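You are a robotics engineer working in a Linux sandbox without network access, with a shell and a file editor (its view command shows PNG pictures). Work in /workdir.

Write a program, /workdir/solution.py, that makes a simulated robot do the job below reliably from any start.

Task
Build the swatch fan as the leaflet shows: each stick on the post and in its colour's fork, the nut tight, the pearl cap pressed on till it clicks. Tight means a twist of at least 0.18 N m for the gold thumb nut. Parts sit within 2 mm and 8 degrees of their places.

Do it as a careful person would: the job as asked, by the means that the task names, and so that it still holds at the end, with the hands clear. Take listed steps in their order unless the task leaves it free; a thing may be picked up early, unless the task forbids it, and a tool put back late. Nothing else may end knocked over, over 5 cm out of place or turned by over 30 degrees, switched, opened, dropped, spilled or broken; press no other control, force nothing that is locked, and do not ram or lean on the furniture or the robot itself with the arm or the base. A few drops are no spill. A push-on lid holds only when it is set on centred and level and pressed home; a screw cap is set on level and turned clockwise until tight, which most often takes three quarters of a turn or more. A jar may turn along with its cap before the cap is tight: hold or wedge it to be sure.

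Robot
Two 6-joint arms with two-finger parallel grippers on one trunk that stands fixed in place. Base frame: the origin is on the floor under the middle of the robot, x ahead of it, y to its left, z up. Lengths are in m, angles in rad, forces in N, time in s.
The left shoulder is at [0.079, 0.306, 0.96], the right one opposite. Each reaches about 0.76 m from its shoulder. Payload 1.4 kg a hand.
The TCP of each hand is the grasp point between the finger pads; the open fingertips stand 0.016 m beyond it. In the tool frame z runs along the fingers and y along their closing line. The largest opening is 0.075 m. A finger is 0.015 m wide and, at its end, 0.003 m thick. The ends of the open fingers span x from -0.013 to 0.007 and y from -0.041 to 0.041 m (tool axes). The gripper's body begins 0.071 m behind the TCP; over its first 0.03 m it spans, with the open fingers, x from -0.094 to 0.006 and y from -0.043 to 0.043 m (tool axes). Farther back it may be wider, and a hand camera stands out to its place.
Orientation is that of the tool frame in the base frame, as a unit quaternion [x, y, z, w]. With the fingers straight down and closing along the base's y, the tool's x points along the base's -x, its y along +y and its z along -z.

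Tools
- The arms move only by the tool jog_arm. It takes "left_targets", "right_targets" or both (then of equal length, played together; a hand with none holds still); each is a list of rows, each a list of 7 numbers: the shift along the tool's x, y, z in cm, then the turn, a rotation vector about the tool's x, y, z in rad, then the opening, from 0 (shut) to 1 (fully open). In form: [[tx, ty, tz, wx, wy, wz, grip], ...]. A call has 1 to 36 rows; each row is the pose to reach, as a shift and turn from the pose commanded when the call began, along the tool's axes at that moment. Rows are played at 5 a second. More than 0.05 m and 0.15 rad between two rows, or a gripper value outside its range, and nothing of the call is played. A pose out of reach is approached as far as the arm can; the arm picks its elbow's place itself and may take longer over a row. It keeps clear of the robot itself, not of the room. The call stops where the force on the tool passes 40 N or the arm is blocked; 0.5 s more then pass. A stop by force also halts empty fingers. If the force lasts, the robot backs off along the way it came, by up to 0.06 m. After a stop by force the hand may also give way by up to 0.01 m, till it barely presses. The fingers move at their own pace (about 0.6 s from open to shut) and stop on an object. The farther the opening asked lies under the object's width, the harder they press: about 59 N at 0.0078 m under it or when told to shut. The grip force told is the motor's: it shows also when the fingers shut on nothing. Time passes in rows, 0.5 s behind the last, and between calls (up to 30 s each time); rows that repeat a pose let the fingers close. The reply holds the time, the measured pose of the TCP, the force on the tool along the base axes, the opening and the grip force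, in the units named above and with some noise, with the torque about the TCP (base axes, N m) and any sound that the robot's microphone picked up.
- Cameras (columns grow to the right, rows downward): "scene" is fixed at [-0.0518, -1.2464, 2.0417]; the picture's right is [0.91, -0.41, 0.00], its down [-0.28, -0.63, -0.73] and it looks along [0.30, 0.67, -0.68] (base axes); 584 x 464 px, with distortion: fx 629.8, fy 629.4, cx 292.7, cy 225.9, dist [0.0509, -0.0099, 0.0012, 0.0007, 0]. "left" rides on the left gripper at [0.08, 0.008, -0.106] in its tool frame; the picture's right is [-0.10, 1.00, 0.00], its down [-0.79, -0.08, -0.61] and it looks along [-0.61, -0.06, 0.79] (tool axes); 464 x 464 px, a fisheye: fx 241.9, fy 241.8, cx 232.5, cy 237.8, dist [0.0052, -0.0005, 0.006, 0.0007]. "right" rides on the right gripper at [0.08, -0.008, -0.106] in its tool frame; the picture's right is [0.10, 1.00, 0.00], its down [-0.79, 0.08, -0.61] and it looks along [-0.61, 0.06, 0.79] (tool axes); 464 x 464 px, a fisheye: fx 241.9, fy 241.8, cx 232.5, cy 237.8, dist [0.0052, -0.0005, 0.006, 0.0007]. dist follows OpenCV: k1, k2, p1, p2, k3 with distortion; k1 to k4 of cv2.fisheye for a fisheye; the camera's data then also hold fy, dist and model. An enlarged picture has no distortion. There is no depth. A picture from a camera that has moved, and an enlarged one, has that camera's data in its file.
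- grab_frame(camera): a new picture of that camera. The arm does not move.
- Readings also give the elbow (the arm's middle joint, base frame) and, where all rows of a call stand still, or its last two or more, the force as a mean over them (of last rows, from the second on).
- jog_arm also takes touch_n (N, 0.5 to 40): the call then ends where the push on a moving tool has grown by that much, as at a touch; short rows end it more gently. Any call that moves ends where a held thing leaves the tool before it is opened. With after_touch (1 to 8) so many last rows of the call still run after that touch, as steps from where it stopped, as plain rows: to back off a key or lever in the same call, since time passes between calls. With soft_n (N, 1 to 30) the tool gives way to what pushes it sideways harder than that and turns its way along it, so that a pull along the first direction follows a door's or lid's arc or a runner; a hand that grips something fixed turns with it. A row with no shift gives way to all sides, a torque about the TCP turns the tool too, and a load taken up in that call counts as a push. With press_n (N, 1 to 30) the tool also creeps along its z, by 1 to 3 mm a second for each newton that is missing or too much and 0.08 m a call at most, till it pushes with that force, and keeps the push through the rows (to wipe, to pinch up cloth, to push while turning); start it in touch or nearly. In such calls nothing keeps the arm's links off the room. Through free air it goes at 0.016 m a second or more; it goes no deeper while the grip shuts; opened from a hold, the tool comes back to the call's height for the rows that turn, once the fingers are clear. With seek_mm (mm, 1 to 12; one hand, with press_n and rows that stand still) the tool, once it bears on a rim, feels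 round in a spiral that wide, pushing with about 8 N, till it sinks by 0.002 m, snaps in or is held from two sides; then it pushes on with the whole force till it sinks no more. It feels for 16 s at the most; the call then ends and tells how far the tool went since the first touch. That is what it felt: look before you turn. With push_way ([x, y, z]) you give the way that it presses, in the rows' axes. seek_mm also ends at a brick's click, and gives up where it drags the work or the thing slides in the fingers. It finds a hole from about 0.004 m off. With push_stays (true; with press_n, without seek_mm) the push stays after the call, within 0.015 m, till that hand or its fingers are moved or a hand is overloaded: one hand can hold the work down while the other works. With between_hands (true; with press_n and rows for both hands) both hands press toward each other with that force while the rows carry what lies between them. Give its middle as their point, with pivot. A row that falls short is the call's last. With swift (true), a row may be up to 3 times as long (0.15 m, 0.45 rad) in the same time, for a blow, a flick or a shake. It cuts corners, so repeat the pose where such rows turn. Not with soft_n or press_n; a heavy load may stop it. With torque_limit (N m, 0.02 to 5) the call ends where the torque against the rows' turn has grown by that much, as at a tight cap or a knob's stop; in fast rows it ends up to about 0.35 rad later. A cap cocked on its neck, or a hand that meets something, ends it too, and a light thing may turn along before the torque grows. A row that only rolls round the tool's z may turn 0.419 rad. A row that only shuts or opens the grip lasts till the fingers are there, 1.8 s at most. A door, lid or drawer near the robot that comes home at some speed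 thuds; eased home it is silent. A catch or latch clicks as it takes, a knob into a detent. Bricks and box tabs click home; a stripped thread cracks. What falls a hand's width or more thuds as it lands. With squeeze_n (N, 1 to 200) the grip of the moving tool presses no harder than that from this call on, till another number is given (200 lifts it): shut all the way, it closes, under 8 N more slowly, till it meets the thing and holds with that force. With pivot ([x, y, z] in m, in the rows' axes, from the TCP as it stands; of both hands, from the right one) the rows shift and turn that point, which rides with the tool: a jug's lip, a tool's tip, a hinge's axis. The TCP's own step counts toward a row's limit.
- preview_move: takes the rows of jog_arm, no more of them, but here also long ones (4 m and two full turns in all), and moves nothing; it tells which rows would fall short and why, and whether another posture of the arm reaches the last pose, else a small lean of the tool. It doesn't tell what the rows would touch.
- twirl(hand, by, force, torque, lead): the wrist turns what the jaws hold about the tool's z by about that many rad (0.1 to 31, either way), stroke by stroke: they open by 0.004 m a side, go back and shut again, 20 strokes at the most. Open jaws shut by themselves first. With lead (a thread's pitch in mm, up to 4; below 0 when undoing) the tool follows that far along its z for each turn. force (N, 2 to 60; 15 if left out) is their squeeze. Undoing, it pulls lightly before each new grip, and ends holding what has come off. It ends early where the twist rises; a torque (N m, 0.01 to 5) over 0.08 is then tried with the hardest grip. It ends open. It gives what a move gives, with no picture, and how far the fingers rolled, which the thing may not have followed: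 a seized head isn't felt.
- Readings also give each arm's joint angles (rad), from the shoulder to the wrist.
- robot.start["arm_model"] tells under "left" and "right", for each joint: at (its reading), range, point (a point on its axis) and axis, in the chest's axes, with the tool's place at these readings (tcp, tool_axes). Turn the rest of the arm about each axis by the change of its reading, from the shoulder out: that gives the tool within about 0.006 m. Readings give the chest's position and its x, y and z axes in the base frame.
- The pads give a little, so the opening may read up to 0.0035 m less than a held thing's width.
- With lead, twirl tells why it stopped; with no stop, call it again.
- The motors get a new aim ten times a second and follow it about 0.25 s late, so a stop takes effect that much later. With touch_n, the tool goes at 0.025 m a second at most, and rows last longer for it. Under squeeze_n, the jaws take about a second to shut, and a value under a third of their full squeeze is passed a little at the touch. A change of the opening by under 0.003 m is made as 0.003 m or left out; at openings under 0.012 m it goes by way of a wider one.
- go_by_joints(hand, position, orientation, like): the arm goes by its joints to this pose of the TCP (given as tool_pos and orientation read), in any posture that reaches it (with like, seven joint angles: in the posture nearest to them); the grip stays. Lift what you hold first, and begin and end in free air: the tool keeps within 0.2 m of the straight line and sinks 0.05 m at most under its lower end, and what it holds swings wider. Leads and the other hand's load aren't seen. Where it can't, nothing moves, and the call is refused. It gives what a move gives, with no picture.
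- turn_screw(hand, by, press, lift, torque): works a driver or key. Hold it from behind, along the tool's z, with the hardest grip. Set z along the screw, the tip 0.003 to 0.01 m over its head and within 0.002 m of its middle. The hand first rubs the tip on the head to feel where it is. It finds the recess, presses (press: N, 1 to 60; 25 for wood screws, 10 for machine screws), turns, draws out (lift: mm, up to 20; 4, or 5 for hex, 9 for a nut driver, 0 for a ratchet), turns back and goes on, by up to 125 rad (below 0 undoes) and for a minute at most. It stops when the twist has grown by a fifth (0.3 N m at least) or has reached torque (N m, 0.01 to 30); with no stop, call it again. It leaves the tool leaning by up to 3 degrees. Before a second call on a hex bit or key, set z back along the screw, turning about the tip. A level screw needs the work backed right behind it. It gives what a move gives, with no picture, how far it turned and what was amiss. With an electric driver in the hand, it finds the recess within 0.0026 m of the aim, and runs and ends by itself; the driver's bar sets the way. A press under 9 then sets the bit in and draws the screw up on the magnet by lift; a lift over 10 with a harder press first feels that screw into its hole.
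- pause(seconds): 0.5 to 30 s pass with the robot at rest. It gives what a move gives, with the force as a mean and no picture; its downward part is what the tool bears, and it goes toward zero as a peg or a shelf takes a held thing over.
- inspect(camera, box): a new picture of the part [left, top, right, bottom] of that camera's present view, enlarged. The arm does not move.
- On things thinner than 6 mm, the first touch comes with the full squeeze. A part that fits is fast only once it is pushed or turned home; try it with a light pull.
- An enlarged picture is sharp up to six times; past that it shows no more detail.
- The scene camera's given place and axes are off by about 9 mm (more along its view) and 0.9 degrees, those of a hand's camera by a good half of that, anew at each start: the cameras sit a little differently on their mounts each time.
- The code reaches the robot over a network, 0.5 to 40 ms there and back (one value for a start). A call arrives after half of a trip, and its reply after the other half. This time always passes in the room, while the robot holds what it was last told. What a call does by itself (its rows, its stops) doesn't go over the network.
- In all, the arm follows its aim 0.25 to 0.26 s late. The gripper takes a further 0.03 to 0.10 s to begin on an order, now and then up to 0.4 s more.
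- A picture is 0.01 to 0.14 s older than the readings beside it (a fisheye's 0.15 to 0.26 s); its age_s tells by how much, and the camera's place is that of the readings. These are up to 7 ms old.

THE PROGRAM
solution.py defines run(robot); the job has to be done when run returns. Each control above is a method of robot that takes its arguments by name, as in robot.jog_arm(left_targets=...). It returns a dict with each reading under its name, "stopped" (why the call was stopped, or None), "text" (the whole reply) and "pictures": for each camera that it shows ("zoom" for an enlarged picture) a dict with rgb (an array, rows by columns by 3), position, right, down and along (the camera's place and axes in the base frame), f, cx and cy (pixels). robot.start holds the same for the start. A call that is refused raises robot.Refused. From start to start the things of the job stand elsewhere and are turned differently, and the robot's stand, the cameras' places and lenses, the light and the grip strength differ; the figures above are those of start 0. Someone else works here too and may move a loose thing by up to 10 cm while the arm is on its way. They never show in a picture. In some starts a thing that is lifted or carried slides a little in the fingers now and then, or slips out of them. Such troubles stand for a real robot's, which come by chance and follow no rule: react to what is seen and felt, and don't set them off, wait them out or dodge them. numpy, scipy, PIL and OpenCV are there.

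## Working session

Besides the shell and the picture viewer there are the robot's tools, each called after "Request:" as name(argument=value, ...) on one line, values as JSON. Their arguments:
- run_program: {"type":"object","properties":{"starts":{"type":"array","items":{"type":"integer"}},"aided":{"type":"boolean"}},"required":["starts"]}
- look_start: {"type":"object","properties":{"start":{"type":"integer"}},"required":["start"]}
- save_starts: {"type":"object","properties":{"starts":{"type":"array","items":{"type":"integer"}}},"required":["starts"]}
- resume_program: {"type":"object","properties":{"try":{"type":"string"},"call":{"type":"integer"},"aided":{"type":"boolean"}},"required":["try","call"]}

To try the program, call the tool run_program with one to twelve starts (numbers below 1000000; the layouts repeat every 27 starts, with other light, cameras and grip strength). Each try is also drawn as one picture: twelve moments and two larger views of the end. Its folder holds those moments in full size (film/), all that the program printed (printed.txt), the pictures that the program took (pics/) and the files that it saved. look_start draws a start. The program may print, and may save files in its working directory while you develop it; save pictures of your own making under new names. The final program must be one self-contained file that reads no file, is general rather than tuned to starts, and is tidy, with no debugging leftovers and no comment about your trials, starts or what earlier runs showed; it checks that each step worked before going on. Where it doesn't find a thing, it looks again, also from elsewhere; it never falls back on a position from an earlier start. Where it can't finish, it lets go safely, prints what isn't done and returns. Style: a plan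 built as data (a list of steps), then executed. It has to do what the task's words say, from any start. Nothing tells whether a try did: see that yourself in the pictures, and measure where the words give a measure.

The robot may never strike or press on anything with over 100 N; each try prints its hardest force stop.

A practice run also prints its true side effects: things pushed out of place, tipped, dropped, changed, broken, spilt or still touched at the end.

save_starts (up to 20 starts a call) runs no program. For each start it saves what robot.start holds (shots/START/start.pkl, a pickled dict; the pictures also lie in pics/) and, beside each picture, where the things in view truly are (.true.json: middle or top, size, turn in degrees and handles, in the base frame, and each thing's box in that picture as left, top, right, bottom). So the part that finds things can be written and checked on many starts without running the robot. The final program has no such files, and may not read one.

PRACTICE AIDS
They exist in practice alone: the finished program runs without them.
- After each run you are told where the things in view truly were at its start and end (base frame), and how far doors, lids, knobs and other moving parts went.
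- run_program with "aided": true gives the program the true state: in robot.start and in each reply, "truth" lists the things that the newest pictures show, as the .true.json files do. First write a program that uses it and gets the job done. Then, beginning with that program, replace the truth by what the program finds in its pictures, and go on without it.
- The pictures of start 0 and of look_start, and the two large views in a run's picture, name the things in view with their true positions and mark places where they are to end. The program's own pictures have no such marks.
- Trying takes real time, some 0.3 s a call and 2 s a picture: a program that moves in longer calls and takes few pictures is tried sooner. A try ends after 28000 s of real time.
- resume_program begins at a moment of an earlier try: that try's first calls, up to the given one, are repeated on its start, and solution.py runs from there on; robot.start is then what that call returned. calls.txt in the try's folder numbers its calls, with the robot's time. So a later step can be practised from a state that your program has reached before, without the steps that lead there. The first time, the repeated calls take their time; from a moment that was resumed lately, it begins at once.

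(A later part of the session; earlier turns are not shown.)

View /workdir/m.png

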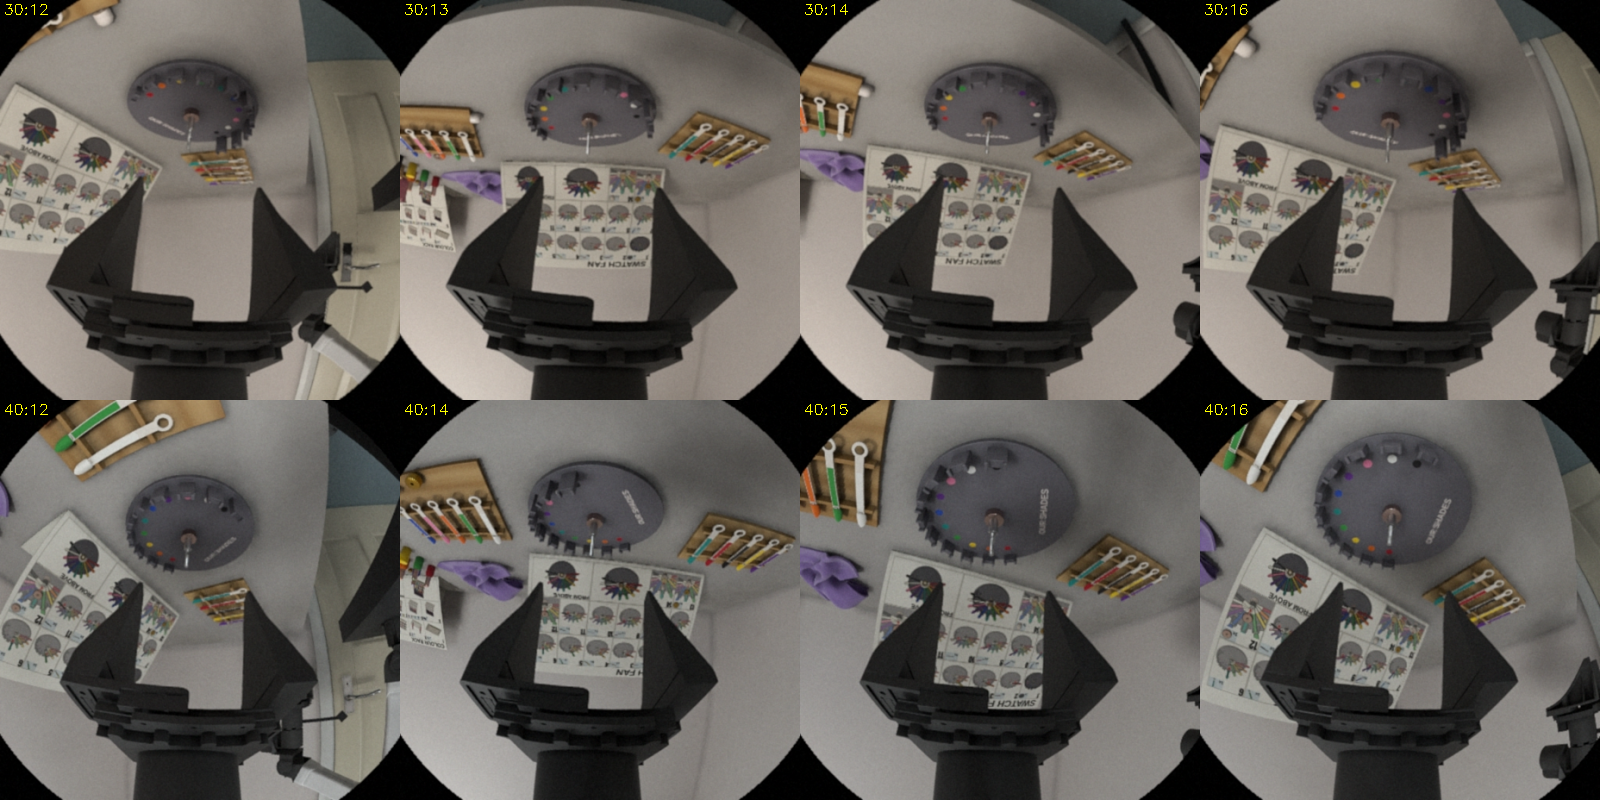

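```bash
cd /workdir; ls; wc -l src/*.py; cat src/10_geometry.py src/20_arm.py
```

```text
__pycache__
dev
m.png
m1.png
pics
runs
shots
solution.py
src
start0
tools
   168 src/10_geometry.py
   260 src/20_arm.py
   275 src/30_vision.py
   305 src/40_models.py
   154 src/50_parts.py
   432 src/60_job.py
   423 src/70_hub.py
    53 src/80_plan.py
    57 src/90_dev.py
  2127 total
"""Builds the swatch fan: ten sticks in their forks, hub cover, thumb nut, pearl cap.

The hands' cameras do all the measuring.  Every sighting of the fingertips, the
stand or a stick also calibrates the arms, so moves are planned in true
coordinates and then corrected by sight.  Lengths are in m, angles in rad.
"""
from collections import namedtuple
from functools import partial

import cv2
import numpy as np
from scipy import ndimage
from scipy.spatial import cKDTree
from scipy.spatial.transform import Rotation

MM = 1e-3
DEG = np.pi / 180
TABLE = 0.74


class Trouble(Exception):
    """A step did not work out; it may be tried again."""


# ---------------------------------------------------------------- geometry

def norm(v):
    return np.linalg.norm(v, axis=-1)


def unit(v):
    return v / np.maximum(norm(v), 1e-12)[..., None]


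def wrap(angle):
    return (angle + np.pi) % (2 * np.pi) - np.pi


def heading(angle):
    return np.stack([np.cos(angle), np.sin(angle), np.zeros_like(angle)], -1)


def grid(*axes):
    """All combinations of the values given for each axis, one to a row."""
    return np.stack(np.meshgrid(*axes, indexing="ij"), -1).reshape(-1, len(axes))


def span(half, step):
    count = int(round(half / step))
    return np.arange(-count, count + 1) * step


def rot(vector):
    vector = np.array(vector, float)
    return Rotation.from_rotvec(vector.reshape(-1, 3)).as_matrix().reshape(vector.shape + (3,))


def rotvec(matrix):
    return Rotation.from_matrix(matrix.reshape(-1, 3, 3)).as_rotvec().reshape(matrix.shape[:-1])


def frame(rotation, place=(0, 0, 0)):
    place = np.asarray(place, float)
    pose = np.zeros(np.broadcast_shapes(rotation.shape[:-2], place.shape[:-1]) + (4, 4))
    pose[..., :3, :3], pose[..., :3, 3], pose[..., 3, 3] = rotation, place, 1
    return pose


def shift(x=0.0, y=0.0, z=0.0):
    return frame(np.eye(3), (x, y, z))


def turn(axis, angle, place=(0, 0, 0)):
    return frame(rot(np.multiply.outer(angle, np.eye(3)["xyz".index(axis)])), place)


def twist(vector):
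    """The pose of six numbers: a shift and a rotation vector."""
    return frame(rot(vector[..., 3:]), vector[..., :3])


def untwist(pose):
    return np.concatenate([pose[..., :3, 3], rotvec(pose[..., :3, :3])], -1)


def gap(start, goal):
    """Shift and rotation vector from one pose to another, along the base's axes."""
    turned = goal[..., :3, :3] @ np.swapaxes(start[..., :3, :3], -1, -2)
    return np.concatenate([goal[..., :3, 3] - start[..., :3, 3], rotvec(turned)], -1)


def carry(pose, points):
    return np.asarray(points, float) @ np.swapaxes(pose[..., :3, :3], -1, -2) + (
        pose[:3, 3] if pose.ndim == 2 else pose[..., None, :3, 3])


def yaw_of(pose):
    return np.arctan2(pose[1, 0], pose[0, 0])


def tilt_of(pose):
    return np.arccos(np.clip(pose[2, 2], -1, 1))


def raised(pose, height):
    return shift(z=height) @ pose


def levelled(pose, height):
    return turn("z", yaw_of(pose), (*pose[:2, 3], height))


def downward(place, yaw, pitch=0.0):
    """Tool pose with the fingers down, the camera looking along yaw, the tips swung ahead by pitch."""
    return turn("z", yaw, place) @ turn("y", np.pi - pitch)


inv = np.linalg.inv


class Chain:
    """An arm's joints as the readings tell them."""

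    MOVING = [0, 1, 3, 4, 5, 6]

    def __init__(self, start, side):
        model = start["arm_model"][side]
        chest = frame(np.array(start["chest axes"]).T, start["chest position"])
        self.home = np.array(model["at"])[self.MOVING]
        self.low, self.high = np.array(model["range"])[self.MOVING].T
        self.points = carry(chest, model["point"])[self.MOVING]
        self.axes = unit(np.array(model["axis"])[self.MOVING] @ chest[:3, :3].T)
        self.tool = twist(untwist(chest @ frame(np.array(model["tool_axes"]).T, model["tcp"])))

    def forward(self, joints):
        """Tool pose and Jacobian, for one set of joint angles or many."""
        turns = rot((joints - self.home)[..., None] * self.axes)
        links = frame(turns, self.points - np.einsum("...ij,...j->...i", turns, self.points))
        for j in range(1, 6):
            links[..., j, :, :] = links[..., j - 1, :, :] @ links[..., j, :, :]
        pose = links[..., 5, :, :] @ self.tool
        axes = np.einsum("...ij,...j->...i", links[..., :3, :3], self.axes)
        points = np.einsum("...ij,...j->...i", links[..., :3, :3], self.points) + links[..., :3, 3]
        columns = np.concatenate([np.cross(axes, pose[..., None, :3, 3] - points), axes], -1)
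        return pose, np.swapaxes(columns, -1, -2)

    def bearing(self, place):
        """Direction of a place as seen from the first joint."""
        return np.arctan2(place[..., 1] - self.points[0, 1], place[..., 0] - self.points[0, 0])

    def inverse(self, goal):
        """Joint angles for the goal, and whether they get there."""
        joints = np.broadcast_to(self.home, goal.shape[:-2] + (6,)).copy()
        for _ in range(25):
            pose, jacobian = self.forward(joints)
            error = gap(pose, goal)
            if np.abs(error).max() < 1e-6:
                break
            across = np.swapaxes(jacobian, -1, -2)
            step = (across @ np.linalg.solve(jacobian @ across + 1e-5 * np.eye(6), error[..., None]))[..., 0]
            joints += step * (0.5 / np.maximum(np.abs(step).max(-1, keepdims=True), 0.5))
            joints[..., 2] = np.maximum(joints[..., 2], 0.3)
        return joints, np.abs(error).max(-1) < 1e-3

    def room(self, joints):
        """How far the joints are from their stops and the elbow from stretching, in rad."""
        to_stops = np.minimum(joints - self.low, self.high - joints).min(-1)
        return np.minimum(to_stops, (joints[..., 2] - 0.45) / 2)


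# ---------------------------------------------------------------- arms

FULL_OPENING = 75 * MM
TIP = 16 * MM
TRAVEL = TABLE + 112 * MM
FINGERTIP = np.array([(-3, 0, 16), (7, 0, 16)]) * MM
HAND = np.vstack([grid([-94, -45, 6], [-43, 0, 43], [-71, -101]), grid([45, 80, 98], [-22, 22], [-88, -124])]) * MM
SHAKE = np.array([0.006, 0.013, -0.013, 0.013, 0.013, 0.013])


class Arm:
    """One arm with its hand and camera.  Poses given and taken are true ones.

    errors holds what calibration finds: six joint offsets, the sag of four
    joints per metre of lever, and the twist of the camera on its mount.
    """

    def __init__(self, robot, side):
        self.robot, self.side = robot, side
        self.sign = 1 if side == "left" else -1
        self.chain = Chain(robot.start, side)
        self.errors = np.zeros(16)
        self.bias = np.zeros(6)
        self.opening = FULL_OPENING
        self.take(robot.start)
        self.aim = self.joints
        self.given_mount = inv(self.chain.forward(self.joints)[0]) @ given_pose(robot.start["pictures"][side])
        self.mount = self.given_mount
        self.mount_weight = np.diag(1 / np.repeat([5 * MM, 0.5 * DEG], 3))
        self.gain = np.ones(3)
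        self.heard = ""
        self.parked = self.adrift = False

    def take(self, reply):
        self.reply = reply
        place = reply[self.side + "_tool_pos"]
        angles = np.array(reply[self.side + "_joint angles"])[Chain.MOVING]
        self.joints = self.chain.inverse(frame(self.chain.forward(angles)[0][:3, :3], place))[0]
        self.width = reply[self.side + "_gripper_width"]
        self.force = np.array(reply[self.side + "_ft_force"])
        self.twist = reply[self.side + "_wrist_torque"][2]

    def offsets(self, joints, errors):
        pose, jacobian = self.chain.forward(joints)
        middle = pose[..., :3, :3] @ [-0.04, 0, -0.1]
        lever = jacobian[..., 2, :] + np.cross(np.swapaxes(jacobian[..., 3:, :], -1, -2), middle[..., None, :])[..., 2]
        return errors[:6] + np.r_[0, errors[6:10], 0] * (lever - [0, 0.35, -0.3, 0, 0, 0])

    def tool_at(self, joints, errors=None):
        errors = self.errors if errors is None else errors
        return self.chain.forward(joints + self.offsets(joints, errors))[0]

    def camera_on_tool(self, errors=None):
        return twist((self.errors if errors is None else errors)[10:]) @ self.mount

    @property
    def pose(self):
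        return self.tool_at(self.joints)

    @property
    def aimed(self):
        return self.tool_at(self.aim - self.bias)

    def solve(self, goals):
        """Motor angles for the goals, and the room that they leave (negative: out of reach)."""
        joints, found = self.chain.inverse(goals)
        joints = joints - self.offsets(joints - self.offsets(joints, self.errors), self.errors)
        return joints, np.where(found, self.chain.room(joints), -1.0)

    def room(self, goals):
        return self.solve(goals)[1]

    def yaws(self, place):
        """The widest run of yaws with which the upright hand reaches a place and the air over it."""
        yaws = self.chain.bearing(place) + span(112, 4) * DEG
        poses = downward(place, yaws)
        runs = ndimage.label((self.room(poses) > 0.04) & (self.room(raised(poses, 35 * MM)) > 0.02))[0]
        return yaws[runs == 1 + np.bincount(runs, minlength=2)[1:].argmax()]

    def play(self, path, opening=None, **options):
        """Plays a path of motor angles.  Returns why it was stopped, or None."""
        self.parked = False
        self.opening = self.opening if opening is None else opening
        grip = float(np.clip(self.opening / FULL_OPENING, 0, 1))
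        for first in range(0, len(path), 36):
            part = np.array(path[first:first + 36])
            steps = untwist(inv(self.chain.forward(self.aim)[0]) @ self.chain.forward(part)[0])
            rows = [row + [grip] for row in (steps * np.repeat([100, 1], 3)).tolist()]
            self.take(self.robot.jog_arm(**{self.side + "_targets": rows}, **options))
            self.aim = part[-1]
            self.heard += str(self.reply.get("heard", ""))
            stopped = self.reply["stopped"]
            if stopped:
                self.anchor()
                return stopped
        return None

    def anchor(self):
        """Rows count from the last command, which a stop leaves unknown; this commands the present pose."""
        self.aim = self.joints
        pose = self.chain.forward(self.aim)[0]
        try:
            self.take(self.robot.go_by_joints(
                hand=self.side, position=pose[:3, 3].tolist(), like=list(self.reply[self.side + "_joint angles"]),
                orientation=Rotation.from_matrix(pose[:3, :3]).as_quat().tolist()))
            self.adrift = False
        except self.robot.Refused:
            self.adrift = True

    def follow(self, goals):
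        joints, room = self.solve(goals)
        if room.min() < 0:
            raise Trouble(f"the {self.side} arm does not reach there")
        return list(joints + self.bias)

    def line(self, goal, step=25 * MM, start=None):
        """The path along a straight line."""
        start = self.aimed if start is None else start
        way = gap(start, goal)
        count = int(max(norm(way[:3]) / step, norm(way[3:]) / min(0.12, 12 * step))) + 1
        parts = np.arange(1, count + 1)[:, None] / count * way
        return self.follow(frame(rot(parts[:, 3:]) @ start[:3, :3], start[:3, 3] + parts[:, :3]))

    def arc(self, goal):
        """The path on which all joints move evenly."""
        end = self.follow(goal[None])[0]
        poses = self.chain.forward(np.linspace(self.aim, end, 21))[0]
        steps = gap(poses[:-1], poses[1:])
        count = int(20 * max(norm(steps[:, :3]).max() / 0.04, norm(steps[:, 3:]).max() / 0.135)) + 1
        return list(np.linspace(self.aim, end, count + 1)[1:])

    @staticmethod
    def calmed(path):
        """The path with a dying tremble at its end, which works the joints' friction off."""
        return path + [path[-1] + SHAKE * (1 - k / 8) * (-1) ** k for k in range(8)] + [path[-1]]

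    def go(self, path, opening=None):
        stopped = self.play(path, opening)
        if stopped:
            raise Trouble(f"the {self.side} arm was stopped: {stopped}")

    def move(self, goal, opening=None, step=25 * MM):
        path = self.line(goal, step)
        self.go(path + path[-1:], opening)

    def ease(self, goal, opening=None, step=4 * MM):
        """Moves toward the goal, trembling at the end; what is in the way is pressed lightly."""
        self.go(self.calmed(self.line(goal, step)), opening)

    def settle(self, goal, opening=None, step=12 * MM):
        """Moves to a goal in free air precisely, and learns from what it misses by."""
        self.ease(goal, opening, step)
        missed = np.clip(self.aim - self.bias - self.joints, -0.01, 0.01)
        self.bias = np.clip(self.bias + 0.25 * missed, -0.03, 0.03)

    def insist(self, place):
        """Brings a loaded hand to the place, by aiming as far past it as the load calls for."""
        for _ in range(9):
            way = place - self.pose[:3, 3]
            if norm(way) < 2.5 * MM or norm(self.aimed[:3, 3] - place) > 45 * MM:
                return
            self.move(shift(*unit(way) * min(1.3 * norm(way), 8 * MM)) @ self.aimed, step=4 * MM)

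    def rise(self, height=TRAVEL):
        """Straight up to the height, as far as the arm reaches."""
        start = self.aimed
        for part in (1.0, 0.8, 0.6, 0.4):
            lift = part * (height - start[2, 3])
            if lift > 4 * MM and self.room(raised(start, lift)) > 0.01:
                self.go(self.line(raised(start, lift)))
                return

    def travel(self, goal, opening=None):
        """Up, over everything on the table, and down to the goal."""
        self.rise()
        if self.adrift:
            self.anchor()
        over = raised(goal, max(TRAVEL - goal[2, 3], 0))
        if self.room(over) < 0.01:
            over = raised(goal, max(TRAVEL - 15 * MM - goal[2, 3], 0))
        path = self.arc(over)
        if over[2, 3] > goal[2, 3] + MM:
            path += self.line(goal, start=over)
        self.go(path + path[-1:] * 2, opening)

    def park(self):
        if not self.parked:
            self.travel(downward((0.27, 0.42 * self.sign, TABLE + 0.19), 0.3 * self.sign))
            self.parked = True

    def grip(self, opening):
        self.go([self.aim] * 3, opening)

    def look(self, at=None, size=None):
        """A picture; with a place and a size, an enlarged one of that much around it."""
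        if at is None:
            return View(self.robot.grab_frame(camera=self.side)["pictures"][self.side], self)
        lens = Lens(self.robot.start["pictures"][self.side])
        point = carry(inv(self.pose @ self.camera_on_tool()), at)
        half = np.clip(lens.focal[0] * size / 2 / norm(point), 39, 150)
        middle = np.clip(lens.project(point), half, lens.size - half)
        box = [int(v) for v in np.r_[middle - half, middle + half]]
        return View(self.robot.inspect(camera=self.side, box=box)["pictures"]["zoom"], self)


Sighting = namedtuple("Sighting", "arm joints seen weight key")


class Calibration:
    """Fits both arms' errors to sightings of things that lie level at a known height."""

    SPREAD = np.r_[np.full(6, 2.5 * DEG), np.full(4, 0.1)]
    PLAY = np.repeat([0.5 * MM, 0.1 * DEG], 3)

    def __init__(self, arms):
        self.arms, self.sightings, self.places = arms, [], {}

    def add(self, view, fit, key, height):
        """Sightings with the same key show a thing that has not moved in between."""
        spread = inv(fit.information + np.eye(6)) + np.diag(self.PLAY ** 2)
        weight = np.linalg.cholesky(inv(spread)).T
        self.sightings.append(Sighting(view.arm, view.joints, inv(view.camera) @ fit.pose, weight, key))
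        self.places.setdefault(key, levelled(fit.pose, height))

    def misfit(self, arm, sightings, errors):
        joints, seen, weight = (np.array([s[i] for s in sightings]) for i in (1, 2, 3))
        places = np.array([self.places[s.key] for s in sightings])
        off = untwist(inv(places) @ arm.tool_at(joints, errors) @ arm.camera_on_tool(errors) @ seen)
        return np.einsum("nij,nj->ni", weight, off)

    def solve(self, rounds=3):
        keys = {key: 32 + 3 * i for i, key in enumerate(self.places)}
        size = 32 + 3 * len(keys)
        for done in range(rounds):
            normal, slope = np.eye(size), np.zeros(size)
            for first, arm in zip((0, 16), self.arms):
                own = slice(first, first + 16)
                prior = np.diag(np.r_[1 / self.SPREAD, np.zeros(6)])
                prior[10:, 10:] = arm.mount_weight
                normal[own, own] += prior.T @ prior
                slope[own] += prior.T @ prior @ arm.errors
                mine = [s for s in self.sightings if s.arm is arm]
                if not mine:
                    continue
                misfit = self.misfit(arm, mine, arm.errors)
                rates = np.stack([self.misfit(arm, mine, arm.errors + nudge) - misfit
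                                  for nudge in 1e-6 * np.eye(16)], -1) * 1e6
                for sighting, off, rate in zip(mine, misfit, rates):
                    columns = np.r_[first:first + 16, keys[sighting.key]:keys[sighting.key] + 3]
                    rate = np.hstack([rate, -sighting.weight[:, [0, 1, 5]]])
                    trust = 1 / (1 + off @ off / 16) if done else 1.0
                    normal[np.ix_(columns, columns)] += trust * rate.T @ rate
                    slope[columns] += trust * rate.T @ off
            step = -np.linalg.solve(normal, slope)
            for first, arm in zip((0, 16), self.arms):
                arm.errors = arm.errors + step[first:first + 16]
            for key, first in keys.items():
                self.places[key] = self.places[key] @ turn("z", step[first + 2], (*step[first:first + 2], 0))
```

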